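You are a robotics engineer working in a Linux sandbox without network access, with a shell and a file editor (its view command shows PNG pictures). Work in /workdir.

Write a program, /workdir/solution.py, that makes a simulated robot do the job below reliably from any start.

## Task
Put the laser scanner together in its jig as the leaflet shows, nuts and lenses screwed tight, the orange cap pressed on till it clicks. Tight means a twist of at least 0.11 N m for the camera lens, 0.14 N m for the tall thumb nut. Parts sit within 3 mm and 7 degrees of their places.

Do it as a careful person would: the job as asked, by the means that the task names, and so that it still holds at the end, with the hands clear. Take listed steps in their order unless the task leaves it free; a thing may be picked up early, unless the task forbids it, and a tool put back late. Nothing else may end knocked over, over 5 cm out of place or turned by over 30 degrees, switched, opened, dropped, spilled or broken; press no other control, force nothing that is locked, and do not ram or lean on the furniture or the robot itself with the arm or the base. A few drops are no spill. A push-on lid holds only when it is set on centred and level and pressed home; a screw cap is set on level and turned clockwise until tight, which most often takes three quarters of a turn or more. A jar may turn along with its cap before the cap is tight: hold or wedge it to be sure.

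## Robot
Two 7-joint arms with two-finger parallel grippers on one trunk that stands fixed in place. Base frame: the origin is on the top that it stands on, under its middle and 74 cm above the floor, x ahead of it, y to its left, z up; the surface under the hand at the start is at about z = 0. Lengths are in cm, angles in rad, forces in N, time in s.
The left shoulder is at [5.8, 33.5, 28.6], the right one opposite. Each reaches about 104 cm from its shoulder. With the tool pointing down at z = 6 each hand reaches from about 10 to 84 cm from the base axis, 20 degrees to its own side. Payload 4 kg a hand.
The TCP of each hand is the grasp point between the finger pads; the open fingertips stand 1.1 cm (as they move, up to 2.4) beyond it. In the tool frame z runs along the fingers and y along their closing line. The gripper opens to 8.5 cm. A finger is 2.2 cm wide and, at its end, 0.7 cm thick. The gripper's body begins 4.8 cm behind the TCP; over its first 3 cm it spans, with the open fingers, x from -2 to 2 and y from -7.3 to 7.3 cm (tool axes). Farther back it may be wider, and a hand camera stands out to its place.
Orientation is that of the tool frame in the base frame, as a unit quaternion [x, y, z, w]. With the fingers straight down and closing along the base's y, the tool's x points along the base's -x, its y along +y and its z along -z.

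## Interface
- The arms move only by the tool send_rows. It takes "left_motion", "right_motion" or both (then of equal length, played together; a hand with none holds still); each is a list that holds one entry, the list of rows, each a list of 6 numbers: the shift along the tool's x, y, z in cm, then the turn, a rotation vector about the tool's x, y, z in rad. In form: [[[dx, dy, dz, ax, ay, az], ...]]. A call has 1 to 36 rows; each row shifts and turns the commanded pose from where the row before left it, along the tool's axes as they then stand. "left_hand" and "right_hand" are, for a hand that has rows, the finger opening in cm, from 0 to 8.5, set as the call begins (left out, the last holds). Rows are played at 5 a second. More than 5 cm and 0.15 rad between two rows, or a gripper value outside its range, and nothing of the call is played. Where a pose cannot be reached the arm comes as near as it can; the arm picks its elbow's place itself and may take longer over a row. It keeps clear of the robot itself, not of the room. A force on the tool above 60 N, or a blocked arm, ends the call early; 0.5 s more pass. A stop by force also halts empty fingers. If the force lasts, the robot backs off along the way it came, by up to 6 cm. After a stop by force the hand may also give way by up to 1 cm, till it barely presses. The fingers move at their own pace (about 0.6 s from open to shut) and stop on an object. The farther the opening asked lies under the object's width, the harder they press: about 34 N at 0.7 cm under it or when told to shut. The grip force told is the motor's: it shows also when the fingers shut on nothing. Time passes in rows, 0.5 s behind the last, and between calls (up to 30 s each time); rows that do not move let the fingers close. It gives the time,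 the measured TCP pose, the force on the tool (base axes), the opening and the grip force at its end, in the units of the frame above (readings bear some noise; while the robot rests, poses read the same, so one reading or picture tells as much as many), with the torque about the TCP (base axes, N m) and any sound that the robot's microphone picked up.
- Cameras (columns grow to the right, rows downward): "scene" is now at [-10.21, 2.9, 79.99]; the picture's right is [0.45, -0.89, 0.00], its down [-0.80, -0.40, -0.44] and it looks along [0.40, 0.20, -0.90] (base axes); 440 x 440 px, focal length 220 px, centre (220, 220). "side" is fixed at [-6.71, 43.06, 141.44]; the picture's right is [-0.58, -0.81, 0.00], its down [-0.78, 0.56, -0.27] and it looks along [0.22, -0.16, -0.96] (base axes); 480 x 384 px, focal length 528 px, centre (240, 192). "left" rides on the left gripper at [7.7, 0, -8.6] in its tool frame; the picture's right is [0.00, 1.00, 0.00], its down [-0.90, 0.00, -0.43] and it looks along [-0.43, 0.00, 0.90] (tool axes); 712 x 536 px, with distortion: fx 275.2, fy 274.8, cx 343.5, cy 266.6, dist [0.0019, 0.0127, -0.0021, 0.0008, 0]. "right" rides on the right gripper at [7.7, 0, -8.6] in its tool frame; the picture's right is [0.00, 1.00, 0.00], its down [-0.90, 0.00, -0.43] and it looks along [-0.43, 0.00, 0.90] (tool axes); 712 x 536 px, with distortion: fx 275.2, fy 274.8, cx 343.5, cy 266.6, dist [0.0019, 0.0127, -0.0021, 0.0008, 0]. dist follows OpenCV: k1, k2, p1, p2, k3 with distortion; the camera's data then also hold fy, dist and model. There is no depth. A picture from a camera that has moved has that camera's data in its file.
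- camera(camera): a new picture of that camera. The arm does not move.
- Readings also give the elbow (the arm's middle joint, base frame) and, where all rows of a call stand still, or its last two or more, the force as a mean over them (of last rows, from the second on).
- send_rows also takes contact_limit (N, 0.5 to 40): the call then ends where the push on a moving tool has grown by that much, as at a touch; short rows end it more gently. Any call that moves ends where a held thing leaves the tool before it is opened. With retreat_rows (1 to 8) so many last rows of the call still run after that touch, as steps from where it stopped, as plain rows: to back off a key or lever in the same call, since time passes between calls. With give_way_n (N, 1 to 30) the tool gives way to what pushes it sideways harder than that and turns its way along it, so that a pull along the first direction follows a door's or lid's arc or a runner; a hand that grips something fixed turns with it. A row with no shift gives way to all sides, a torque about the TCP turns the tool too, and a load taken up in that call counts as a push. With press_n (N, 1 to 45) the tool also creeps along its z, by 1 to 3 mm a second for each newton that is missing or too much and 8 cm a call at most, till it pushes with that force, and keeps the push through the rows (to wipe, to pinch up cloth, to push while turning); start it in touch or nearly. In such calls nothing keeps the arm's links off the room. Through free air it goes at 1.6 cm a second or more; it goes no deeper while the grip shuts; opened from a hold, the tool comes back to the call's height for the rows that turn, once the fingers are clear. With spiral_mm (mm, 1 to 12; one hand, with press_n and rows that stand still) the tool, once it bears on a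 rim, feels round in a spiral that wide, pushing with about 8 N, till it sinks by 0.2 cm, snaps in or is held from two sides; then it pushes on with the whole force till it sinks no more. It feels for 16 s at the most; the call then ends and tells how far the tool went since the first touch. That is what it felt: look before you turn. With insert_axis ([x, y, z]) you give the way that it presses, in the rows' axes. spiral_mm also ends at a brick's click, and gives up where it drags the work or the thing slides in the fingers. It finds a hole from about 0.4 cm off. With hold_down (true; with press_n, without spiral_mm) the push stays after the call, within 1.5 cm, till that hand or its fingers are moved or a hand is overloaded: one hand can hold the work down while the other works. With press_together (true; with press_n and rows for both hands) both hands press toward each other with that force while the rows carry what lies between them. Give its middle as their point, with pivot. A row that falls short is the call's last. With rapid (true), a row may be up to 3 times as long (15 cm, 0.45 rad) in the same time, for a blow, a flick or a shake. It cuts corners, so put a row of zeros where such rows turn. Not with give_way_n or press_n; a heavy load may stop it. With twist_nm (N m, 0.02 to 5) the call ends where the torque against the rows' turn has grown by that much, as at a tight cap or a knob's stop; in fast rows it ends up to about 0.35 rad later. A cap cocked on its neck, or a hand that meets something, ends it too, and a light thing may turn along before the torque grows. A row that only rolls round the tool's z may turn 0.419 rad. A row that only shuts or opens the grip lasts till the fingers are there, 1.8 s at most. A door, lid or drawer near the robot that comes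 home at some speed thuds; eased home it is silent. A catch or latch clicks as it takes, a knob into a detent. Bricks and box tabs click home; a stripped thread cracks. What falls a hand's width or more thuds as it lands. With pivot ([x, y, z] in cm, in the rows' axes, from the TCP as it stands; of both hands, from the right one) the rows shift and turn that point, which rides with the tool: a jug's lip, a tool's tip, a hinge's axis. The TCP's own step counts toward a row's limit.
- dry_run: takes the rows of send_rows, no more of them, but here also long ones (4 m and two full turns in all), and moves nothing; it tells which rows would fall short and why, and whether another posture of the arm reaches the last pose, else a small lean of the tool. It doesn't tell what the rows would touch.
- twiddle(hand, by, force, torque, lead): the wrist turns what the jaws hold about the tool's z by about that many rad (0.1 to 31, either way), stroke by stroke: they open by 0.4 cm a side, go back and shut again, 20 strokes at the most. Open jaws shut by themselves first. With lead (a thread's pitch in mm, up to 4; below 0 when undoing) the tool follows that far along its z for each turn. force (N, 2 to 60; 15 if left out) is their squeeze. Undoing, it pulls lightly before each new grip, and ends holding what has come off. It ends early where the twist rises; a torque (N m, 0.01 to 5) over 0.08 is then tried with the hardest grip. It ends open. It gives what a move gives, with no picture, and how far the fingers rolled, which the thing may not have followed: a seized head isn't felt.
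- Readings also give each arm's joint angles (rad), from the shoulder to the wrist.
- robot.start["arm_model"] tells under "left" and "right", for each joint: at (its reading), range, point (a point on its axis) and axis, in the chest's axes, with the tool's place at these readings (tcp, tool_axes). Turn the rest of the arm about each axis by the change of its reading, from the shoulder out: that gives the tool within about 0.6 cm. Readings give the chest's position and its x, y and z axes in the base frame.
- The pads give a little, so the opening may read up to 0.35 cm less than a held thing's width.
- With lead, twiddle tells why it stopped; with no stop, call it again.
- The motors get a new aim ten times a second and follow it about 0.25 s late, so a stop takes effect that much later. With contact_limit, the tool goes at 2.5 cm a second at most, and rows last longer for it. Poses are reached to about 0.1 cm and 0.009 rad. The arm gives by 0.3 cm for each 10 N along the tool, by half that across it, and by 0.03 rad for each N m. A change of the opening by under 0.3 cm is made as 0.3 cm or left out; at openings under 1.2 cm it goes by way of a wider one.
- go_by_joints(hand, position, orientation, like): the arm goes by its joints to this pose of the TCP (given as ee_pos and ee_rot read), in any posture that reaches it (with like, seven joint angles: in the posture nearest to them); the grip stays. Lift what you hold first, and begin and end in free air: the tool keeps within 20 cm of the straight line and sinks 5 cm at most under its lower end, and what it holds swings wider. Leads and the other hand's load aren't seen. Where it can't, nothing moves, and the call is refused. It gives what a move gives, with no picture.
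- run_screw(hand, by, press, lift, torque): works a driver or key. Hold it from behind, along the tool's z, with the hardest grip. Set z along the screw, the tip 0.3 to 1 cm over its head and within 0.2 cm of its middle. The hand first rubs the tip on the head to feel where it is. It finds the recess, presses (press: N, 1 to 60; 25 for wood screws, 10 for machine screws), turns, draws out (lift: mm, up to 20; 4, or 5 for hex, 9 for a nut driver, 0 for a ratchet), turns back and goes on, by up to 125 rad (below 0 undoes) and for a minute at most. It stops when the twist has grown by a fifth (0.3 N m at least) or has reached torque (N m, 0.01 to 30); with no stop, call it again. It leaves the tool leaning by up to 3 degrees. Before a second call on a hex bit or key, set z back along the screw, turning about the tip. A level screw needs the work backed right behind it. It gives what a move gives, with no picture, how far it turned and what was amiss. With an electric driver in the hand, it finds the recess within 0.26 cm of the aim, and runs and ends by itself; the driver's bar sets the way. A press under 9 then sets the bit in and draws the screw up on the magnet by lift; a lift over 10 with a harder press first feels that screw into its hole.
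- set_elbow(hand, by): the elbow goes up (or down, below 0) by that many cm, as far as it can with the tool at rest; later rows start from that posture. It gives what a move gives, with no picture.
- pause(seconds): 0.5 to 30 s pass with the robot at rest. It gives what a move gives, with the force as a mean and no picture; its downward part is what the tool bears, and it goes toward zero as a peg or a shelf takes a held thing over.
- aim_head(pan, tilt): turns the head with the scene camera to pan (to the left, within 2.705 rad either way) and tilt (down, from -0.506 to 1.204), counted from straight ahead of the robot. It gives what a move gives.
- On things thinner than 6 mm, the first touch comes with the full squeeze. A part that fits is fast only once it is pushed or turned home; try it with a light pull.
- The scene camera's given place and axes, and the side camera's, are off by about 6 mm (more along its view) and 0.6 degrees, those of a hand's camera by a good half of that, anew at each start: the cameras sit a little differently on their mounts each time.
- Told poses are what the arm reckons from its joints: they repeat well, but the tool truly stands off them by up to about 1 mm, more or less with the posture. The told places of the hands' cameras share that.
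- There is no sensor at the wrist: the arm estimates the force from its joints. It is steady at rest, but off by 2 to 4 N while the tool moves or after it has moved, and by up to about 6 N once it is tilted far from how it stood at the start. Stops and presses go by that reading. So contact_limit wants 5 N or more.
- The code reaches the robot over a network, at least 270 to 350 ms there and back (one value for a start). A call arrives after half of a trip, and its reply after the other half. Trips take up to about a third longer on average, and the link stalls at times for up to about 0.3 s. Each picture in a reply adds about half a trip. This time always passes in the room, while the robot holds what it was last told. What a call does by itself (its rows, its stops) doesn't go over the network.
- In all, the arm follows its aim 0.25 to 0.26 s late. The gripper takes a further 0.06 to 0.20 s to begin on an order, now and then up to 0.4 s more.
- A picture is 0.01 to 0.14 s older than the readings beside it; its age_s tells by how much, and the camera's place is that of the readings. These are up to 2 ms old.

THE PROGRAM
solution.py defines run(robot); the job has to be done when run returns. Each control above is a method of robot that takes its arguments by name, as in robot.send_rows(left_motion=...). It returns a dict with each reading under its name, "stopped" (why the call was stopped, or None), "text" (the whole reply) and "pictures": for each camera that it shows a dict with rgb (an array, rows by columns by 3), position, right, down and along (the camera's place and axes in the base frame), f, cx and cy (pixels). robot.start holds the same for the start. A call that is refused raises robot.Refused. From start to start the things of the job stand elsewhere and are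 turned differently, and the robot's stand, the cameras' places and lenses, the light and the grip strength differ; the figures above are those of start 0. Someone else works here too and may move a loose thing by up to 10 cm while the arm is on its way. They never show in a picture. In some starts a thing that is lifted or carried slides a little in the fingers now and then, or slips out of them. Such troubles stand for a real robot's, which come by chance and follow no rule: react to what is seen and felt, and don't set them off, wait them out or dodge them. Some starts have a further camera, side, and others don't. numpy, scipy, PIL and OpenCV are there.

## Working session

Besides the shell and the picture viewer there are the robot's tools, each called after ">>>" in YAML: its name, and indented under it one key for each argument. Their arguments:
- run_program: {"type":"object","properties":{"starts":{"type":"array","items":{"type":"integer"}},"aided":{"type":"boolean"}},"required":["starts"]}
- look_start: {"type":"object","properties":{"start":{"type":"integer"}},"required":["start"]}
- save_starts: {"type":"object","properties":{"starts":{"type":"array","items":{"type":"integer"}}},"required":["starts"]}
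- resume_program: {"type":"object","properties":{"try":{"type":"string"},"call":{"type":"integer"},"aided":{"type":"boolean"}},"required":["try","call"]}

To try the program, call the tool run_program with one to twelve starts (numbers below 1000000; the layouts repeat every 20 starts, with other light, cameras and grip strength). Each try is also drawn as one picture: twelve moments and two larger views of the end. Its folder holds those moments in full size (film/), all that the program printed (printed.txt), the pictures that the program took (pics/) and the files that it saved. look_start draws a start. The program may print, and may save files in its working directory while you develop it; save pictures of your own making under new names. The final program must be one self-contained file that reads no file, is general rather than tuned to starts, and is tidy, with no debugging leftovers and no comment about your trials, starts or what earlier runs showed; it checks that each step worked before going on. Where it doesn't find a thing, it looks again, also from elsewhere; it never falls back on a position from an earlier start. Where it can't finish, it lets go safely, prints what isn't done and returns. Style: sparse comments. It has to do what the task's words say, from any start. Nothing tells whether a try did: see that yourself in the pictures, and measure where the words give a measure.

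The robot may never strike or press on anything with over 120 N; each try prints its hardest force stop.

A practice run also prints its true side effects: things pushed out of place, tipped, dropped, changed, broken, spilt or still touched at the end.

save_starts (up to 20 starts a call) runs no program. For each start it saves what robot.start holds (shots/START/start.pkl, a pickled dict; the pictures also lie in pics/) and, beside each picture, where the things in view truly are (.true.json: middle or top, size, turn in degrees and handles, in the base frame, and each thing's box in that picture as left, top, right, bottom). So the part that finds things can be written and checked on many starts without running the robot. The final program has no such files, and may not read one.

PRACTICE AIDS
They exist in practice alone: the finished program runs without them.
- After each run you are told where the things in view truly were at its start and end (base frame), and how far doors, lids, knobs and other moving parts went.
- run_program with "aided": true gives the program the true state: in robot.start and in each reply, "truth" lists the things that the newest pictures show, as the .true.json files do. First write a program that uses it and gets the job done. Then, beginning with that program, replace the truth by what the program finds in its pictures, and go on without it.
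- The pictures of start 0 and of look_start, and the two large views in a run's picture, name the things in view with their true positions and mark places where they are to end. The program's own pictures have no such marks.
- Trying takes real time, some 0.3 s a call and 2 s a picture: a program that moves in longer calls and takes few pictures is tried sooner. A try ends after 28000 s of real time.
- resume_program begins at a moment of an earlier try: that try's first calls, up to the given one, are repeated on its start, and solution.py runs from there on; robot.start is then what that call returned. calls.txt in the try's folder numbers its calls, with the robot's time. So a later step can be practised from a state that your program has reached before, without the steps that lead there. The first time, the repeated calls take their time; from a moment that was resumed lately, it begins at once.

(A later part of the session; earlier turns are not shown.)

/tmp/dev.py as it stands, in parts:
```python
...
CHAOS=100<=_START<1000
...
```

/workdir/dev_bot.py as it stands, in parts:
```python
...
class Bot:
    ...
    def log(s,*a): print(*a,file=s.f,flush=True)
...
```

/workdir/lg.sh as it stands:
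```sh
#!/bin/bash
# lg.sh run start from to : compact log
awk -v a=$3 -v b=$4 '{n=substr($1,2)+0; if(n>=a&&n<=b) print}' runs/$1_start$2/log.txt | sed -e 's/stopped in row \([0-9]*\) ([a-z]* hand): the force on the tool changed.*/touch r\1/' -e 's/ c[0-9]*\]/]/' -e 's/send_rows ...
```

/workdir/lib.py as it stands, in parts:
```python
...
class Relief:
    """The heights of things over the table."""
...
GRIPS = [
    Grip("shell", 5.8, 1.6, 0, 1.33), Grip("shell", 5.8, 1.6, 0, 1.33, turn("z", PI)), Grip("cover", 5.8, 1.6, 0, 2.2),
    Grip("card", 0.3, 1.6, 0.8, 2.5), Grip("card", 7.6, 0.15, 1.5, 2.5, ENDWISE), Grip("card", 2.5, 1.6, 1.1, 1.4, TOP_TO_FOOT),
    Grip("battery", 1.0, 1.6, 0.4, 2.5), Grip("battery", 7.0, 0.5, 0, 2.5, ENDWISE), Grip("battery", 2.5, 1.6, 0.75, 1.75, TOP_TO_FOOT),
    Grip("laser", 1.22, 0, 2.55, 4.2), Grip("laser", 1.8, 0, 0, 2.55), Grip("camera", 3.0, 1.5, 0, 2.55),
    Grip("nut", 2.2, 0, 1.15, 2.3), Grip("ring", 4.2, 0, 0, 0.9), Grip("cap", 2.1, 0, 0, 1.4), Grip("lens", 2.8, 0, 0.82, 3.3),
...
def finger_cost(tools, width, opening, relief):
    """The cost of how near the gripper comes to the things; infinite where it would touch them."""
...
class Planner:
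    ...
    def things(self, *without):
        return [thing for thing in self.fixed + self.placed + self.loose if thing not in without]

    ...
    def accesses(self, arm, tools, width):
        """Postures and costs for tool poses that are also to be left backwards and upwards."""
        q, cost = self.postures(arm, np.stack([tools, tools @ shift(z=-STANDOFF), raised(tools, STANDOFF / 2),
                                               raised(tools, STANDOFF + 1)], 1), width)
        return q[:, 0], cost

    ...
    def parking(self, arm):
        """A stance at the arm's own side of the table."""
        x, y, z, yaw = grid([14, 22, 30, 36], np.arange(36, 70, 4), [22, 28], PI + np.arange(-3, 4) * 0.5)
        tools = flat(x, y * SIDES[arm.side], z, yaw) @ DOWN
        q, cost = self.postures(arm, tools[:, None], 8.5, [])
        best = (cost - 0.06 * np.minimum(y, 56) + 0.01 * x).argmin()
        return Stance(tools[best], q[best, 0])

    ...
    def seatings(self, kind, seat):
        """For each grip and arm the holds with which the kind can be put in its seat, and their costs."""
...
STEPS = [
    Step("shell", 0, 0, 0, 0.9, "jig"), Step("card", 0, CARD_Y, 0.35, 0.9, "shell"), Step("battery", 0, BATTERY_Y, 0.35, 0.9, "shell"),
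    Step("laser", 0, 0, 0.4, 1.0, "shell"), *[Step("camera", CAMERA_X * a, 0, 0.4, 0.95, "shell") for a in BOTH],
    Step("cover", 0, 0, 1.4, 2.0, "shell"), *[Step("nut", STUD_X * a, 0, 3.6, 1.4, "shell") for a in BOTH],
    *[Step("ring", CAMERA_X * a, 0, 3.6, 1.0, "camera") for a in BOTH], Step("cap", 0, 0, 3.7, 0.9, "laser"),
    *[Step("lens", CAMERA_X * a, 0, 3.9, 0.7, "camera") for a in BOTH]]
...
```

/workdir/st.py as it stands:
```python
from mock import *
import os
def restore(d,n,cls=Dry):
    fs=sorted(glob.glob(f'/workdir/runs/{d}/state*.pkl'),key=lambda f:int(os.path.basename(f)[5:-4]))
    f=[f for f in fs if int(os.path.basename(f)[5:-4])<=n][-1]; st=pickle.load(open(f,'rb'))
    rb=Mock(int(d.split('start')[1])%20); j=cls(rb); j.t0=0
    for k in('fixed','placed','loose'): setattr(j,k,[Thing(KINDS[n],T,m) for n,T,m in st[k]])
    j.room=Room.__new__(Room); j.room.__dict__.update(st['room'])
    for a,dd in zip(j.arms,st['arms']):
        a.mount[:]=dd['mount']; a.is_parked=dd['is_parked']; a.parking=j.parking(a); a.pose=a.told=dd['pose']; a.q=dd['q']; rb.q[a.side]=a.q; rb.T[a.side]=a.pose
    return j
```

>>> run_program:
  starts: [100,101,102,103,104,106,108,113,115,116]
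  aided: true

```text
start 100: the program ran to its end; ended at 1869 s after 773 calls; force stops 0; side effects: none; picture: runs/017_start100/film.png
truly, at the start (base frame, cm): assembly jig middle [33.2, 23.1, 1.2], turned -22.0 degrees; back shell middle [43.0, 59.4, 4.1], turned -81.0 degrees; flat battery middle [25.1, 64.9, 2.1], turned 103.0 degrees; circuit card middle [25.6, 50.8, 2.1], turned -81.0 degrees; front cover middle [33.6, 57.7, 1.9], turned -81.0 degrees; laser module middle [30.7, 12.5, 0.9], turned -2.0 degrees; camera module middle [47.2, 9.3, 2.9], turned -153.0 degrees; lamp ring middle [50.0, -9.9, 1.1], turned -108.0 degrees; camera module middle [31.9, -17.4, 1.5], turned -66.0 degrees; lamp ring middle [24.6, -15.0, 1.0], turned -168.0 degrees; camera lens middle [25.0, 9.1, 2.5], turned -143.0 degrees; tall thumb nut middle [17.7, -3.9, 1.2], turned -13.0 degrees; camera lens middle [40.0, 9.2, 2.5], turned 2.0 degrees; tall thumb nut middle [41.6, -1.2, 2.0], turned -176.0 degrees; laser window cap middle [32.6, -8.3, 1.5], turned -23.0 degrees; casing parts board middle [34.6, 57.9, 0.8], turned -81.0 degrees
truly, at the end (base frame, cm): assembly jig middle [33.2, 23.1, 1.2], turned -22.0 degrees; back shell middle [32.5, 23.4, 4.0], turned -22.0 degrees; circuit card middle [33.9, 24.8, 3.2], turned -22.0 degrees; front cover middle [33.3, 23.1, 4.0], turned 158.0 degrees; laser module middle [33.2, 23.1, 4.0], turned -128.0 degrees; camera module middle [26.5, 25.8, 4.0], turned -22.0 degrees; lamp ring middle [50.0, -9.9, 1.1], turned -108.0 degrees; camera module middle [39.9, 20.4, 4.0], turned -112.0 degrees; lamp ring middle [24.6, -15.0, 1.0], turned -168.0 degrees; camera lens middle [25.0, 9.1, 2.5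], turned -143.0 degrees; tall thumb nut middle [36.1, 21.9, 6.8], turned 17.0 degrees; camera lens middle [40.0, 9.2, 2.5], turned 2.0 degrees; tall thumb nut middle [35.8, -20.5, 1.2], turned 120.0 degrees; laser window cap middle [32.6, -8.3, 1.5], turned -23.0 degrees; casing parts board middle [34.6, 57.9, 0.8], turned -81.0 degrees
Not done: nut, nut, ring, ring, cap, lens, lens; DEV CAP the nut won't go in.

start 101: the program ran to its end; ended at 1094 s after 387 calls; force stops 0; side effects: none; picture: runs/017_start101/film.png
truly, at the start (base frame, cm): assembly jig middle [24.9, 24.4, 1.2], turned 6.0 degrees; back shell middle [36.0, 58.2, 4.0], turned -98.0 degrees; flat battery middle [11.6, 57.1, 0.5], turned -93.0 degrees; circuit card middle [16.4, 48.5, 2.1], turned -90.0 degrees; front cover middle [25.4, 54.0, 1.9], turned -90.0 degrees; laser module middle [28.2, 3.2, 2.9], turned -75.0 degrees; camera module middle [38.1, 6.4, 2.9], turned 161.0 degrees; lamp ring middle [13.8, 10.6, 1.0], turned 11.0 degrees; camera module middle [37.4, -15.6, 2.5], turned -115.0 degrees; lamp ring middle [29.9, -14.9, 1.0], turned -23.0 degrees; camera lens middle [19.7, 9.8, 2.5], turned -111.0 degrees; tall thumb nut middle [22.0, 2.8, 2.0], turned -79.0 degrees; camera lens middle [14.5, -1.1, 2.5], turned -135.0 degrees; tall thumb nut middle [20.0, -9.0, 2.0], turned 162.0 degrees; laser window cap middle [28.8, -4.1, 1.5], turned 125.0 degrees; optics parts board middle [26.4, -2.0, 1.0], turned -90.0 degrees
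truly, at the end (base frame, cm): assembly jig middle [24.9, 24.4, 1.2], turned 6.0 degrees; back shell middle [24.2, 24.3, 4.0], turned 6.0 degrees; flat battery middle [25.1, 22.6, 3.2], turned -174.0 degrees; circuit card middle [24.7, 26.2, 3.2], turned 7.0 degrees; front cover middle [25.4, 54.0, 1.9], turned -90.0 degrees; laser module middle [28.2, 3.2, 2.9], turned -75.0 degrees; camera module middle [38.1, 6.4, 2.9], turned 161.0 degrees; lamp ring middle [13.8, 10.6, 1.0], turned 11.0 degrees; camera module middle [40.2, -23.3, 2.1], turned -143.0 degrees; lamp ring middle [29.9, -14.9, 1.0], turned -23.0 degrees; camera lens middle [19.7, 9.8, 2.5], turned -111.0 degrees; tall thumb nut middle [22.0, 2.8, 2.0], turned -79.0 degrees; camera lens middle [14.5, -1.1, 2.5], turned -135.0 degrees; tall thumb nut middle [20.0, -9.0, 2.0], turned 162.0 degrees; laser window cap middle [28.8, -4.1, 1.5], turned 125.0 degrees; casing parts board middle [26.4, 54.0, 0.8], turned -90.0 degrees
Not done: battery, laser, camera, camera, cover, nut, nut, ring, ring, cap, lens, lens; DEV too many surveys.

start 102: the program ran to its end; ended at 2289 s after 733 calls; force stops 0; side effects: none; picture: runs/017_start102/film.png
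truly, at the start (base frame, cm): assembly jig middle [28.1, 23.5, 1.2], turned -178.0 degrees; back shell middle [37.3, 48.8, 4.1], turned 85.0 degrees; flat battery middle [16.2, 49.1, 0.5], turned 83.0 degrees; circuit card middle [20.1, 43.5, 2.1], turned -96.0 degrees; front cover middle [29.1, 50.9, 1.9], turned 91.0 degrees; laser module middle [16.3, -8.4, 0.9], turned 91.0 degrees; camera module middle [45.4, -3.9, 2.6], turned 117.0 degrees; lamp ring middle [42.1, 6.0, 1.0], turned 176.0 degrees; camera module middle [33.4, -16.8, 2.9], turned 22.0 degrees; lamp ring middle [34.7, -5.4, 1.3], turned -1.0 degrees; camera lens middle [29.1, -10.7, 2.5], turned 176.0 degrees; tall thumb nut middle [28.5, -16.6, 2.0], turned -66.0 degrees; camera lens middle [34.6, 1.6, 2.5], turned 100.0 degrees; tall thumb nut middle [24.3, -4.3, 2.0], turned -85.0 degrees; laser window cap middle [20.1, -3.5, 1.5], turned 110.0 degrees; optics parts board middle [31.4, -7.0, 1.0], turned -90.0 degrees
truly, at the end (base frame, cm): assembly jig middle [28.1, 23.5, 1.2], turned -178.0 degrees; back shell middle [28.8, 23.5, 4.0], turned -179.0 degrees; flat battery middle [28.1, 25.4, 3.2], turned 1.0 degrees; circuit card middle [28.2, 21.7, 3.2], turned -179.0 degrees; front cover middle [28.1, 23.5, 4.0], turned 1.0 degrees; laser module middle [28.1, 23.5, 4.0], turned -136.0 degrees; camera module middle [20.9, 23.4, 4.0], turned -89.0 degrees; lamp ring middle [35.3, 23.6, 5.6], turned 149.0 degrees; camera module middle [35.3, 23.7, 4.0], turned 92.0 degrees; lamp ring middle [20.9, 23.4, 5.6], turned -3.0 degrees; camera lens middle [20.9, 23.4, 7.1], turned -116.0 degrees; tall thumb nut middle [25.0, 23.4, 6.2], turned -69.0 degrees; camera lens middle [35.3,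 23.7, 7.1], turned 82.0 degrees; tall thumb nut middle [31.2, 23.6, 6.2], turned -73.0 degrees; laser window cap middle [28.1, 23.5, 5.9], turned -177.0 degrees; casing parts board middle [30.6, 47.9, 0.8], turned -96.0 degrees

start 103: the program ran to its end; ended at 2660 s after 938 calls; force stops 0; side effects: none; picture: runs/017_start103/film.png
truly, at the start (base frame, cm): assembly jig middle [29.9, 6.3, 1.2], turned -75.0 degrees; back shell middle [43.7, 41.6, 3.9], turned -102.0 degrees; flat battery middle [26.2, 46.6, 2.1], turned -99.0 degrees; circuit card middle [24.4, 35.3, 2.1], turned -99.0 degrees; front cover middle [31.7, 44.3, 1.9], turned 78.0 degrees; laser module middle [35.7, -28.3, 2.9], turned -79.0 degrees; camera module middle [47.7, -18.6, 2.9], turned 94.0 degrees; lamp ring middle [34.2, -17.0, 1.3], turned -107.0 degrees; camera module middle [50.8, -33.5, 2.5], turned -114.0 degrees; lamp ring middle [37.3, -34.5, 1.1], turned 92.0 degrees; camera lens middle [34.6, -23.1, 2.5], turned -174.0 degrees; tall thumb nut middle [40.7, -15.5, 2.0], turned 65.0 degrees; camera lens middle [21.1, -37.3, 1.4], turned 144.0 degrees; tall thumb nut middle [48.1, -25.0, 2.0], turned -138.0 degrees; laser window cap middle [25.8, -23.4, 1.5], turned 14.0 degrees; laser scanner leaflet middle [63.0, 1.6, 13.3], turned -90.0 degrees
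truly, at the end (base frame, cm): assembly jig middle [29.9, 6.3, 1.2], turned -75.0 degrees; back shell middle [29.7, 7.0, 4.0], turned -75.0 degrees; flat battery middle [28.1, 5.9, 3.2], turned -75.0 degrees; circuit card middle [31.7, 6.8, 3.2], turned -75.0 degrees; front cover middle [29.9, 6.3, 4.0], turned 105.0 degrees; laser module middle [29.9, 6.3, 4.0], turned -77.0 degrees; camera module middle [28.0, 13.3, 4.0], turned 106.0 degrees; lamp ring middle [31.8, -0.6, 5.6], turned -105.0 degrees; camera module middle [31.8, -0.6, 4.0], turned 16.0 degrees; lamp ring middle [28.0, 13.3, 5.6], turned -106.0 degrees; camera lens middle [31.8, -0.6, 7.1], turned -150.0 degrees; tall thumb nut middle [30.7, 3.3, 6.2], turned 82.0 degrees; camera lens middle [28.0, 13.3, 7.1], turned 18.0 degrees; tall thumb nut middle [29.1, 9.3, 6.2], turned 154.0 degrees; laser window cap middle [29.9, 6.3, 5.9], turned -24.0 degrees; casing parts board middle [35.1, 39.1, 0.8], turned -99.0 degrees

start 104: the program ran to its end; ended at 2773 s after 872 calls; force stops 0; side effects: none; picture: runs/017_start104/film.png
truly, at the start (base frame, cm): assembly jig middle [30.9, 21.0, 1.2], turned -90.0 degrees; back shell middle [40.3, 56.3, 4.0], turned -104.0 degrees; flat battery middle [21.5, 60.6, 2.1], turned -98.0 degrees; circuit card middle [19.9, 49.2, 2.1], turned -98.0 degrees; front cover middle [27.1, 58.5, 1.9], turned 79.0 degrees; laser module middle [23.2, -10.6, 2.9], turned 42.0 degrees; camera module middle [37.4, 4.2, 2.9], turned -15.0 degrees; lamp ring middle [33.4, -19.7, 1.1], turned -91.0 degrees; camera module middle [46.0, -17.8, 2.4], turned 93.0 degrees; lamp ring middle [17.4, -5.3, 1.0], turned -175.0 degrees; camera lens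 middle [32.7, -10.8, 2.5], turned 133.0 degrees; tall thumb nut middle [23.2, 5.9, 1.2], turned -10.0 degrees; camera lens middle [28.0, -22.6, 1.4], turned -2.0 degrees; tall thumb nut middle [38.4, -15.8, 2.0], turned 63.0 degrees; laser window cap middle [45.9, -9.6, 1.0], turned -81.0 degrees; optics parts board middle [31.4, -7.0, 1.0], turned -90.0 degrees
truly, at the end (base frame, cm): assembly jig middle [30.9, 21.0, 1.2], turned -90.0 degrees; back shell middle [30.9, 21.7, 4.0], turned -90.0 degrees; flat battery middle [29.1, 21.0, 3.2], turned 90.0 degrees; circuit card middle [32.7, 21.0, 3.2], turned 90.0 degrees; front cover middle [30.9, 21.0, 4.0], turned -90.0 degrees; laser module middle [30.9, 21.0, 4.0], turned 21.0 degrees; camera module middle [30.9, 13.8, 4.0], turned -90.0 degrees; lamp ring middle [31.0, 28.2, 5.6], turned -61.0 degrees; camera module middle [30.9, 28.2, 4.0], turned -180.0 degrees; lamp ring middle [30.9, 13.8, 5.6], turned -79.0 degrees; camera lens middle [30.9, 13.8, 7.1], turned -158.0 degrees; tall thumb nut middle [30.9, 17.9, 6.2], turned -102.0 degrees; camera lens middle [30.9, 28.2, 7.1], turned -67.0 degrees; tall thumb nut middle [30.9, 24.1, 6.2], turned 37.0 degrees; laser window cap middle [30.9, 21.0, 5.9], turned -57.0 degrees; casing parts board middle [30.6, 53.3, 0.8], turned -98.0 degrees

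start 106: the program ran to its end; ended at 1755 s after 722 calls; force stops 0; side effects: none; picture: runs/017_start106/film.png
truly, at the start (base frame, cm): assembly jig middle [34.4, 2.6, 1.2], turned -24.0 degrees; back shell middle [47.1, 44.2, 3.9], turned 71.0 degrees; flat battery middle [20.2, 45.1, 0.5], turned -110.0 degrees; circuit card middle [23.3, 34.9, 2.1], turned -104.0 degrees; front cover middle [31.2, 38.3, 1.9], turned -90.0 degrees; laser module middle [45.2, -33.6, 2.9], turned -60.0 degrees; camera module middle [24.4, -27.9, 2.9], turned 146.0 degrees; lamp ring middle [38.4, -14.5, 1.3], turned -90.0 degrees; camera module middle [50.7, -30.8, 2.5], turned -75.0 degrees; lamp ring middle [34.7, -31.1, 1.3], turned 113.0 degrees; camera lens middle [18.8, -10.9, 1.4], turned 89.0 degrees; tall thumb nut middle [27.2, -40.9, 1.1], turned -141.0 degrees; camera lens middle [27.4, -19.1, 2.5], turned -39.0 degrees; tall thumb nut middle [34.3, -23.2, 2.0], turned 44.0 degrees; laser window cap middle [47.9, -21.1, 1.5], turned -168.0 degrees; laser scanner leaflet middle [62.1, 3.9, 13.3], turned -90.0 degrees
truly, at the end (base frame, cm): assembly jig middle [34.4, 2.6, 1.2], turned -24.0 degrees; back shell middle [33.8, 2.9, 4.0], turned -24.0 degrees; flat battery middle [33.7, 0.9, 3.2], turned 156.0 degrees; circuit card middle [35.2, 4.4, 3.2], turned 156.0 degrees; front cover middle [34.5, 2.6, 4.0], turned 156.0 degrees; laser module middle [34.5, 2.6, 4.0], turned -54.0 degrees; camera module middle [41.0, -0.4, 4.0], turned 156.0 degrees; lamp ring middle [38.4, -14.5, 1.3], turned -90.0 degrees; camera module middle [27.9, 5.6, 4.0], turned 156.0 degrees; lamp ring middle [34.7, -31.1, 1.3], turned 113.0 degrees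; camera lens middle [18.8, -10.9, 1.4], turned 89.0 degrees; tall thumb nut middle [43.3, 11.7, 1.2], turned 147.0 degrees; camera lens middle [27.4, -19.1, 2.5], turned -39.0 degrees; tall thumb nut middle [37.3, 1.4, 6.8], turned -164.0 degrees; laser window cap middle [47.9, -21.1, 1.5], turned -168.0 degrees; casing parts board middle [34.4, 38.0, 0.8], turned -104.0 degrees
Not done: nut, nut, ring, ring, cap, lens, lens; DEV CAP the nut won't go in.

start 108: the program ran to its end; ended at 2484 s after 778 calls; force stops 0; side effects: none; picture: runs/017_start108/film.png
truly, at the start (base frame, cm): assembly jig middle [29.5, 25.8, 1.2], turned -109.0 degrees; back shell middle [47.8, 64.9, 3.8], turned 122.0 degrees; flat battery middle [25.4, 58.6, 2.1], turned -3.0 degrees; circuit card middle [24.7, 52.2, 2.1], turned -92.0 degrees; front cover middle [33.8, 57.4, 1.9], turned -92.0 degrees; laser module middle [39.7, -11.7, 2.9], turned -68.0 degrees; camera module middle [45.8, 9.0, 2.9], turned 47.0 degrees; lamp ring middle [36.5, 3.2, 1.3], turned 76.0 degrees; camera module middle [53.0, -0.3, 1.5], turned 9.0 degrees; lamp ring middle [39.6, -6.0, 1.3], turned -117.0 degrees; camera lens middle [32.8, -7.4, 2.5], turned 47.0 degrees; tall thumb nut middle [22.7, 1.6, 1.2], turned 141.0 degrees; camera lens middle [30.0, -18.7, 1.4], turned -177.0 degrees; tall thumb nut middle [24.9, -5.6, 2.0], turned 84.0 degrees; laser window cap middle [22.5, 8.7, 1.1], turned 17.0 degrees; optics parts board middle [36.4, -2.0, 1.0], turned -90.0 degrees
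truly, at the end (base frame, cm): assembly jig middle [29.5, 25.8, 1.2], turned -109.0 degrees; back shell middle [29.7, 26.5, 4.0], turned -109.0 degrees; flat battery middle [27.8, 26.4, 3.2], turned 71.0 degrees; front cover middle [29.6, 25.9, 4.0], turned 71.0 degrees; laser module middle [29.5, 25.8, 4.0], turned -9.0 degrees; camera module middle [31.8, 32.6, 4.0], turned 162.0 degrees; lamp ring middle [27.2, 19.0, 5.6], turned 39.0 degrees; camera module middle [27.2, 19.0, 4.0], turned -18.0 degrees; lamp ring middle [31.9, 32.6, 5.6], turned 84.0 degrees; camera lens middle [27.2, 19.0, 7.1], turned -55.0 degrees; tall thumb nut middle [30.5, 28.8, 6.2], turned 150.0 degrees; camera lens middle [31.8, 32.6, 7.1], turned -176.0 degrees; tall thumb nut middle [28.5, 22.9, 6.2], turned 167.0 degrees; laser window cap middle [29.5, 25.8, 5.9], turned -72.0 degrees; casing parts board middle [34.8, 57.4, 0.8], turned -92.0 degrees

start 113: the program ran to its end; ended at 1987 s after 734 calls; force stops 0; side effects: none; picture: runs/017_start113/film.png
truly, at the start (base frame, cm): assembly jig middle [26.5, 2.1, 1.2], turned 174.0 degrees; back shell middle [34.2, 33.7, 4.1], turned -93.0 degrees; flat battery middle [25.0, 27.2, 2.1], turned 53.0 degrees; circuit card middle [15.4, 29.0, 2.1], turned -93.0 degrees; front cover middle [23.5, 43.9, 1.9], turned -78.0 degrees; laser module middle [32.5, -30.2, 2.9], turned 129.0 degrees; camera module middle [37.4, -17.9, 2.9], turned -76.0 degrees; lamp ring middle [38.6, -26.8, 1.3], turned 55.0 degrees; camera module middle [15.2, -23.0, 2.9], turned -10.0 degrees; lamp ring middle [22.6, -20.8, 1.3], turned 140.0 degrees; camera lens middle [29.7, -16.4, 2.5], turned -175.0 degrees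; tall thumb nut middle [26.8, -9.0, 1.2], turned 113.0 degrees; camera lens middle [23.3, -27.0, 2.5], turned 161.0 degrees; tall thumb nut middle [8.5, -12.2, 1.2], turned -144.0 degrees; laser window cap middle [35.6, -12.5, 1.5], turned -6.0 degrees; laser scanner leaflet middle [52.7, 5.9, 13.3], turned -88.0 degrees
truly, at the end (base frame, cm): assembly jig middle [26.5, 2.1, 1.2], turned 174.0 degrees; back shell middle [27.2, 2.0, 4.0], turned 174.0 degrees; flat battery middle [26.7, 3.9, 3.2], turned -6.0 degrees; circuit card middle [26.3, 0.2, 3.2], turned 174.0 degrees; front cover middle [26.6, 2.1, 4.0], turned 174.0 degrees; laser module middle [26.6, 2.1, 4.0], turned -179.0 degrees; camera module middle [33.7, 1.4, 4.0], turned 84.0 degrees; lamp ring middle [38.6, -26.8, 1.3], turned 55.0 degrees; camera module middle [19.4, 2.8, 4.0], turned -6.0 degrees; lamp ring middle [22.6, -20.8, 1.3], turned 140.0 degrees; camera lens middle [29.7, -16.4, 2.5], turned -175.0 degrees; tall thumb nut middle [29.3, 0.0, 6.2], turned 136.0 degrees; camera lens middle [23.3, -27.0, 2.5], turned 161.0 degrees; tall thumb nut middle [23.4, 2.4, 6.2], turned -61.0 degrees; laser window cap middle [35.6, -12.5, 1.5], turned -6.0 degrees; casing parts board middle [25.7, 34.0, 0.8], turned -93.0 degrees
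Not done: nut, ring, ring, cap, lens, lens; DEV too many surveys.

start 115: the program ran to its end; ended at 371 s after 119 calls; force stops 0; side effects: none; picture: runs/017_start115/film.png
truly, at the start (base frame, cm): assembly jig middle [35.6, 19.1, 1.2], turned 31.0 degrees; back shell middle [47.9, 53.3, 4.0], turned 54.0 degrees; flat battery middle [29.2, 55.7, 2.1], turned 69.0 degrees; circuit card middle [24.5, 43.0, 2.1], turned -96.0 degrees; front cover middle [34.0, 47.4, 1.9], turned -96.0 degrees; laser module middle [52.4, -16.1, 0.9], turned 90.0 degrees; camera module middle [42.2, -16.3, 2.9], turned -114.0 degrees; lamp ring middle [35.7, -2.8, 1.3], turned -131.0 degrees; camera module middle [33.4, -17.6, 2.9], turned -94.0 degrees; lamp ring middle [22.9, -20.2, 1.1], turned -161.0 degrees; camera lens middle [24.7, -0.6, 2.5], turned -44.0 degrees; tall thumb nut middle [30.7, -23.5, 2.0], turned -89.0 degrees; camera lens middle [27.4, -10.0, 2.5], turned -88.0 degrees; tall thumb nut middle [53.4, -19.6, 1.1], turned 89.0 degrees; laser window cap middle [46.4, -24.9, 1.1], turned -104.0 degrees; laser scanner leaflet middle [62.3, 18.2, 13.3], turned -92.0 degrees
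truly, at the end (base frame, cm): assembly jig middle [35.6, 19.1, 1.2], turned 31.0 degrees; back shell middle [47.9, 53.3, 4.0], turned 54.0 degrees; flat battery middle [29.2, 55.7, 2.1], turned 69.0 degrees; circuit card middle [24.5, 43.0, 2.1], turned -96.0 degrees; front cover middle [35.3, 69.7, 1.1], turned -8.0 degrees; laser module middle [52.4, -16.1, 0.9], turned 90.0 degrees; camera module middle [42.2, -16.3, 2.9], turned -114.0 degrees; lamp ring middle [35.7, -2.8, 1.3], turned -131.0 degrees; camera module middle [33.4, -17.6, 2.9], turned -94.0 degrees; lamp ring middle [22.9, -20.2, 1.1], turned -161.0 degrees; camera lens middle [24.7, -0.6, 2.5], turned -44.0 degrees; tall thumb nut middle [30.7, -23.5, 2.0], turned -89.0 degrees; camera lens middle [27.4, -10.0, 2.5], turned -88.0 degrees; tall thumb nut middle [53.4, -19.6, 1.1], turned 89.0 degrees; laser window cap middle [46.4, -24.9, 1.1], turned -104.0 degrees; casing parts board middle [35.0, 47.3, 0.8], turned -96.0 degrees
Not done: shell, card, battery, laser, camera, camera, cover, nut, nut, ring, ring, cap, lens, lens; DEV CAP the shell can't be got at.

start 116: the program ran to its end; ended at 2189 s after 710 calls; force stops 0; side effects: none; picture: runs/017_start116/film.png
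truly, at the start (base frame, cm): assembly jig middle [31.9, 12.3, 1.2], turned -37.0 degrees; back shell middle [43.5, 48.5, 3.6], turned -71.0 degrees; circuit card middle [21.1, 33.5, 2.1], turned -89.0 degrees; front cover middle [30.0, 39.1, 1.9], turned -89.0 degrees; laser module middle [23.8, -29.2, 2.9], turned 157.0 degrees; camera module middle [19.3, -28.5, 2.9], turned -9.0 degrees; lamp ring middle [17.9, -22.4, 1.2], turned -165.0 degrees; camera module middle [40.7, -6.2, 2.9], turned 128.0 degrees; lamp ring middle [30.5, -22.5, 1.3], turned -101.0 degrees; camera lens middle [26.1, -10.8, 2.5], turned 140.0 degrees; tall thumb nut middle [32.2, -4.2, 1.2], turned -170.0 degrees; camera lens middle [36.3, -16.5, 2.5], turned -50.0 degrees; tall thumb nut middle [23.5, -21.1, 2.0], turned 117.0 degrees; laser window cap middle [16.9, -9.0, 1.0], turned 75.0 degrees; laser scanner leaflet middle [57.7, 10.8, 13.3], turned -90.0 degrees; casing parts board middle [31.0, 39.1, 0.8], turned -89.0 degrees
truly, at the end (base frame, cm): assembly jig middle [31.9, 12.3, 1.2], turned -37.0 degrees; back shell middle [31.3, 12.7, 4.0], turned -37.0 degrees; circuit card middle [33.0, 13.8, 3.2], turned -37.0 degrees; front cover middle [32.0, 12.3, 4.0], turned 143.0 degrees; laser module middle [31.9, 12.3, 4.0], turned -157.0 degrees; camera module middle [26.1, 16.6, 4.0], turned -37.0 degrees; lamp ring middle [26.1, 16.5, 5.6], turned 116.0 degrees; camera module middle [37.7, 8.0, 4.0], turned 144.0 degrees; lamp ring middle [37.7, 8.0, 5.6], turned -82.0 degrees; camera lens middle [26.1, -10.8, 2.5], turned 140.0 degrees; tall thumb nut middle [34.4, 10.5, 6.2], turned -162.0 degrees; camera lens middle [37.7, 8.0, 7.4], turned 143.0 degrees; tall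 thumb nut middle [29.4, 14.2, 6.2], turned 46.0 degrees; laser window cap middle [31.9, 12.3, 5.9], turned -3.0 degrees; casing parts board middle [31.0, 39.1, 0.8], turned -89.0 degrees
Not done: lens, lens; the lens is jammed on its thread.
```

```bash
cd /workdir; cat > sb.sh <<'E'
#!/bin/bash
# sb.sh run start : setbacks only
grep -E 'SETBACK|CHAOS|REFUSED|WRONG|survey$|clearing|SLID|Traceback|Error' runs/$1_start$2/log.txt | sed -e 's/ c[0-9]*\]/]/' -e "s/'//g" -e 's/  */ /g' -e 's/\[ /[/g' -e 's/!!! SETBACK [A-Za-z]* //' -e 's/@ .assemble, advance,*/@/' | cut -c1-${3:-130}
E
chmod +x sb.sh; for s in 100 101 106 113 115 116; do echo "== $s"; ./sb.sh 017 $s; done
```

```text
== 100
[92 t249] CHAOS drop card early [26.45 49.99 5.61]
[94 t252] the card slipped out @ carry, insert, hover, travel, fly, _swing, _drop]
[116 t310] the fingers missed the card @ carry, pick]
[286 t667] REFUSED go_by_joints it found no way there; nothing moved
[386 t860] held SLID moved [-0.02 -0. 0.41] [0. -0. 0.] cover [33.22 23.21 6.9 ] tilt 0 | true tilt 0 err [0.02 0.11 -0. ] dyaw 0.
[492 t1091] CHAOS drop nut hover [36.11 22.01 10.65]
[494 t1094] the nut slipped out @ carry, insert, <lambda>, _drop]
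[562 t1284] the nut wont go in @ carry, insert]
[630 t1476] the nut wont go in @ carry, insert]
[696 t1658] the nut wont go in @ carry, insert]
[763 t1844] the nut wont go in @ carry, insert]
== 101
[91 t248] CHAOS drop card way [22.71 42.56 7.29]
[93 t252] the card slipped out @ carry, insert, hover, travel, fly, _swing, _drop]
[117 t310] the fingers missed the card @ carry, pick]
[157 t403] REFUSED go_by_joints it found no way there; nothing moved
[223 t543] REFUSED go_by_joints it found no way there; nothing moved
[250 t604] CHAOS drop battery hover [25.15 22.65 7. ]
[252 t607] the battery slipped out @ carry, insert, <lambda>, _drop]
[259 t623] survey
[280 t693] survey
[300 t763] survey
[322 t843] survey
[342 t910] survey
[365 t995] no battery is to be found @ carry, locate]
[365 t995] survey
== 106
[93 t245] CHAOS drop card lift [23.44 34.95 3.81]
[95 t248] the card slipped out @ carry, _arm_chaos, _drop]
[234 t541] the camera is no longer there @ carry, pick]
[252 t582] CHAOS drop camera early [26.57 -26.05 9.03]
[254 t585] the camera slipped out @ carry, insert, hover, travel, fly, _swing, _drop]
[317 t729] CHAOS drop camera lift [57.02 -25.52 3.91]
[319 t732] the camera slipped out @ carry, _arm_chaos, _drop]
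[407 t920] CHAOS drop nut hover [37.43 1.33 10.65]
[409 t923] the nut slipped out @ carry, insert, <lambda>, _drop]
[504 t1182] the nut wont go in @ carry, insert]
[570 t1362] the nut wont go in @ carry, insert]
[591 t1412] the nut slipped out @ carry, insert, hover, travel, fly, move, rows, call]
[714 t1732] the nut wont go in @ carry, insert]
== 113
[61 t192] CHAOS drop shell early [34.5 31.05 7.42]
[63 t195] the shell slipped out @ carry, insert, hover, travel, fly, _swing, _drop]
[122 t323] CHAOS drop card early [19.45 21.03 6.53]
[124 t327] the card slipped out @ carry, insert, hover, travel, fly, _swing, _drop]
[137 t348] clearing battery right w1.0 play 0.8 cost 1.4 lean 8 hold [0.03 -0. 1.74] table [36.47 14.98 2.98] lean 8
[194 t497] the fingers missed the card @ carry, pick]
[304 t742] CHAOS drop laser lift [32.59 -30. 4.64]
[306 t745] the laser slipped out @ carry, _arm_chaos, _drop]
[430 t1004] the jig cant be made out @ carry, insert, align]
[537 t1278] CHAOS drop nut lift [36.05 14.09 2.94]
[539 t1281] the nut slipped out @ carry, _arm_chaos, _drop]
[594 t1569] CHAOS drop nut way [29.42 0.08 10.06]
[596 t1573] the nut slipped out @ carry, insert, hover, travel, fly, _swing, _drop]
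[603 t1586] survey
[625 t1647] survey
[645 t1700] survey
[667 t1770] survey
[688 t1834] survey
[710 t1906] no nut is to be found @ carry, locate]
[710 t1906] survey
== 115
[51 t155] clearing cover left w5.8 play 0.8 cost 1.6 lean 8 hold [0. -0. 2.1] table [35.08 69.71 3.18] lean 8
[71 t200] the shell cant be got at @ carry, clearing]
[77 t216] the shell cant be got at @ carry, clearing]
[83 t240] the shell cant be got at @ carry, clearing]
[83 t240] survey
[112 t346] the shell cant be got at @ carry, clearing]
[118 t363] the shell cant be got at @ carry, clearing]
== 116
[59 t193] CHAOS drop shell way [33.87 14.11 16.88]
[61 t197] the shell slipped out @ carry, insert, hover, travel, fly, _swing, _drop]
[263 t616] CHAOS drop camera early [40.68 -4.56 6.44]
[265 t620] the camera slipped out @ carry, insert, hover, travel, fly, _swing, _drop]
[351 t792] CHAOS drop cover early [33.05 32.3 8.71]
[353 t796] the cover slipped out @ carry, insert, hover, travel, fly, _swing, _drop]
[438 t1140] CHAOS drop nut early [29.06 -11.61 7.71]
[440 t1143] the nut slipped out @ carry, insert, hover, travel, fly, _swing, _drop]
[604 t1676] CHAOS drop cap way [29.24 10.9 11.06]
[606 t1680] the cap slipped out @ carry, insert, hover, travel, fly, _swing, _drop]
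[660 t1789] CHAOS drop lens way [38.73 -7.99 7.19]
[662 t1792] the lens slipped out @ carry, insert, hover, travel, fly, _swing, _drop]
```

```bash
cd /workdir && ./lg.sh 017 115 44 52 170; ./lg.sh 017 115 70 72 170; cat > t46.py <<'E'
from st import *
j=restore('017_start115',70)
th=[t for t in j.loose if t.kind.name=='shell'][0]
print(th.T,j.room.far,j.room.left,j.room.leaflet,j.arms[0].parking.tool[:3,3],j.arms[1].parking.tool[:3,3])
seat=j.seat(STEPS[0]); S=j.seatings(th.kind,seat); print([(g.width,a[0].side,len(h)) for g,a,h,c in S])
rel=Relief(j.things(th))
for g,a,h,c in S:
    tools=th.T@h; f=finger_cost(tools,g.width,g.width+0.8,rel); print(a[0].side,np.isfinite(f).sum(),np.isfinite(j.accesses(a[0],tools,6.6)[1]).sum())
for g in GRIPS[:2]:
    f=finger_cost(th.T@g.tools,g.width,g.width+0.8,rel); print(len(f),np.isfinite(f).sum())
E
python t46.py; grep -h -m3 "shell \[" runs/015_start15/log.txt | cut -c1-150; grep -m2 plan runs/015_start15/log.txt
```

```text
[45 t116] find [shell, cover] pics 15
[45 t116] 0.75 cover [34.18 47.43 1.77] tilt 1 | true tilt 0 err [0.18 0.03 -0.13] dyaw -0.2
[45 t116] 0.30 shell [48.17 54.06 4.76] tilt 13 | true tilt 11 err [-0.15 0.19 0.76] dyaw 6.5
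[45 t116] find [optics board, casing board] pics 15
[45 t116] 0.84 casing board [35.24 47.34 0.77] tilt 0 | true tilt 0 err [0.24 0.04 -0.03] dyaw -0.1
[45 t116] 0.77 optics board [36.41 -12.35 1. ] tilt 0 | true tilt 0 err [0.01 -0.35 -0. ] dyaw 0.1
[45 t116] find [card, battery] pics 15
[45 t116] 0.58 battery [29.36 55.67 2.02] tilt 0 | true tilt 0 err [0.16 -0.03 -0.08] dyaw 0.3
[45 t116] 0.45 card [24.77 42.92 2.02] tilt 0 | true tilt 0 err [0.27 -0.08 -0.08] dyaw 0.1
[45 t116] find [laser, ring, ring, cap] pics 15
[45 t116] 0.68 ring [35.73 -3.14 1.25] tilt 0 | true tilt 0 err [0.03 -0.34 -0.05]
[45 t116] 0.67 cap [46.49 -25.22 0.96] tilt 25 | true tilt 26 err [0.09 -0.32 -0.14]
[45 t116] 0.58 ring [22.84 -20.63 1.07] tilt 16 | true tilt 18 err [-0.06 -0.43 -0.03]
[45 t116] 0.48 laser [52.39 -16.48 0.9 ] tilt 90 | true tilt 90 err [-0.01 -0.38 -0. ]
[45 t116] find [camera, camera, nut, nut, lens, lens] pics 15
[45 t116] 0.62 lens [24.62 -0.98 2.16] tilt 4 | true tilt 0 err [-0.08 -0.38 -0.34]
[45 t116] 0.48 lens [27.41 -10.38 2.44] tilt 0 | true tilt 0 err [0.01 -0.38 -0.06]
[45 t116] find [camera, camera, nut, nut] pics 15
[45 t116] jig jig [58.16 12.91 1.2 ] tilt 0 | true tilt 0 err [22.56 -6.19 0. ] dyaw 56.8
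[45 t116] mount [0.25 -0.57 0.6 ] [-0.43 0.38 -0.47]
[45 t116] mount [-0.01 0.1 0.03] [0.02 0.83 -0.07]
[45 t116] === attempt shell 0
[45 t116] plan None
[51 t155] find [shell] pics [17, 18, 19]
[51 t155] 0.87 shell [48.42 53.8 3.78] tilt 11 | true tilt 11 err [0.11 -0.07 -0.22] dyaw 0.4
[51 t155] plan None
[51 t155] clearing cover left w5.8 play 0.8 cost 1.6 lean 8 hold [0. -0. 2.1] table [35.08 69.71 3.18] lean 8
[51 t155] pick
[52 t163] . left {left_hand: 6.6} p [48.12 58.48 13.12] F [1.5 -2.4 -0.2] w 6.62 g 0.1 
[71 t200] find [shell] pics [21, 22, 23]
[71 t200] 0.82 shell [48.4 53.8 3.74] tilt 11 | true tilt 11 err [0.09 -0.07 -0.26] dyaw 0.4
[71 t200] plan None
[71 t200] !!! SETBACK Setback the shell cant be got at @ [assemble, advance, carry, clearing]
[71 t200] === attempt shell 0
[71 t200] plan None
[[ 0.58 -0.79  0.19 48.42]
 [ 0.81  0.59 -0.03 53.8 ]
 [-0.09  0.17  0.98  3.78]
 [ 0.    0.    0.    1.  ]] 75 84 [53.5 17.   0. ] [14. 64. 22.] [ 14. -68.  22.]
[]
1270 922
1270 895
[44 t120 c14]      0.78 shell [48.34 53.84  3.88] tilt 11 | true tilt 11 err [ 0.03 -0.03 -0.12] dyaw -0.1
[50 t159 c41]      0.90 shell [48.36 53.87  3.93] tilt 11 | true tilt 11 err [ 0.05  0.   -0.07] dyaw -0.1
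[53 t168 c41]     fit pick 0.66 pics [20] moved [-0.02 -0.01 -0.  ] 0.2deg shell [48.34 53.86  3.93] tilt 11 | true tilt 11 err [ 0.03 -0.01 -0.07] dy
[44 t120 c38]   plan left w5.8 play 1.4 cost 2.0 lean 11 hold [-0.    0.   -0.26] seat
[50 t159 c41]   plan left w5.8 play 1.4 cost 1.9 lean 11 hold [-0.    0.   -0.26] seat
```

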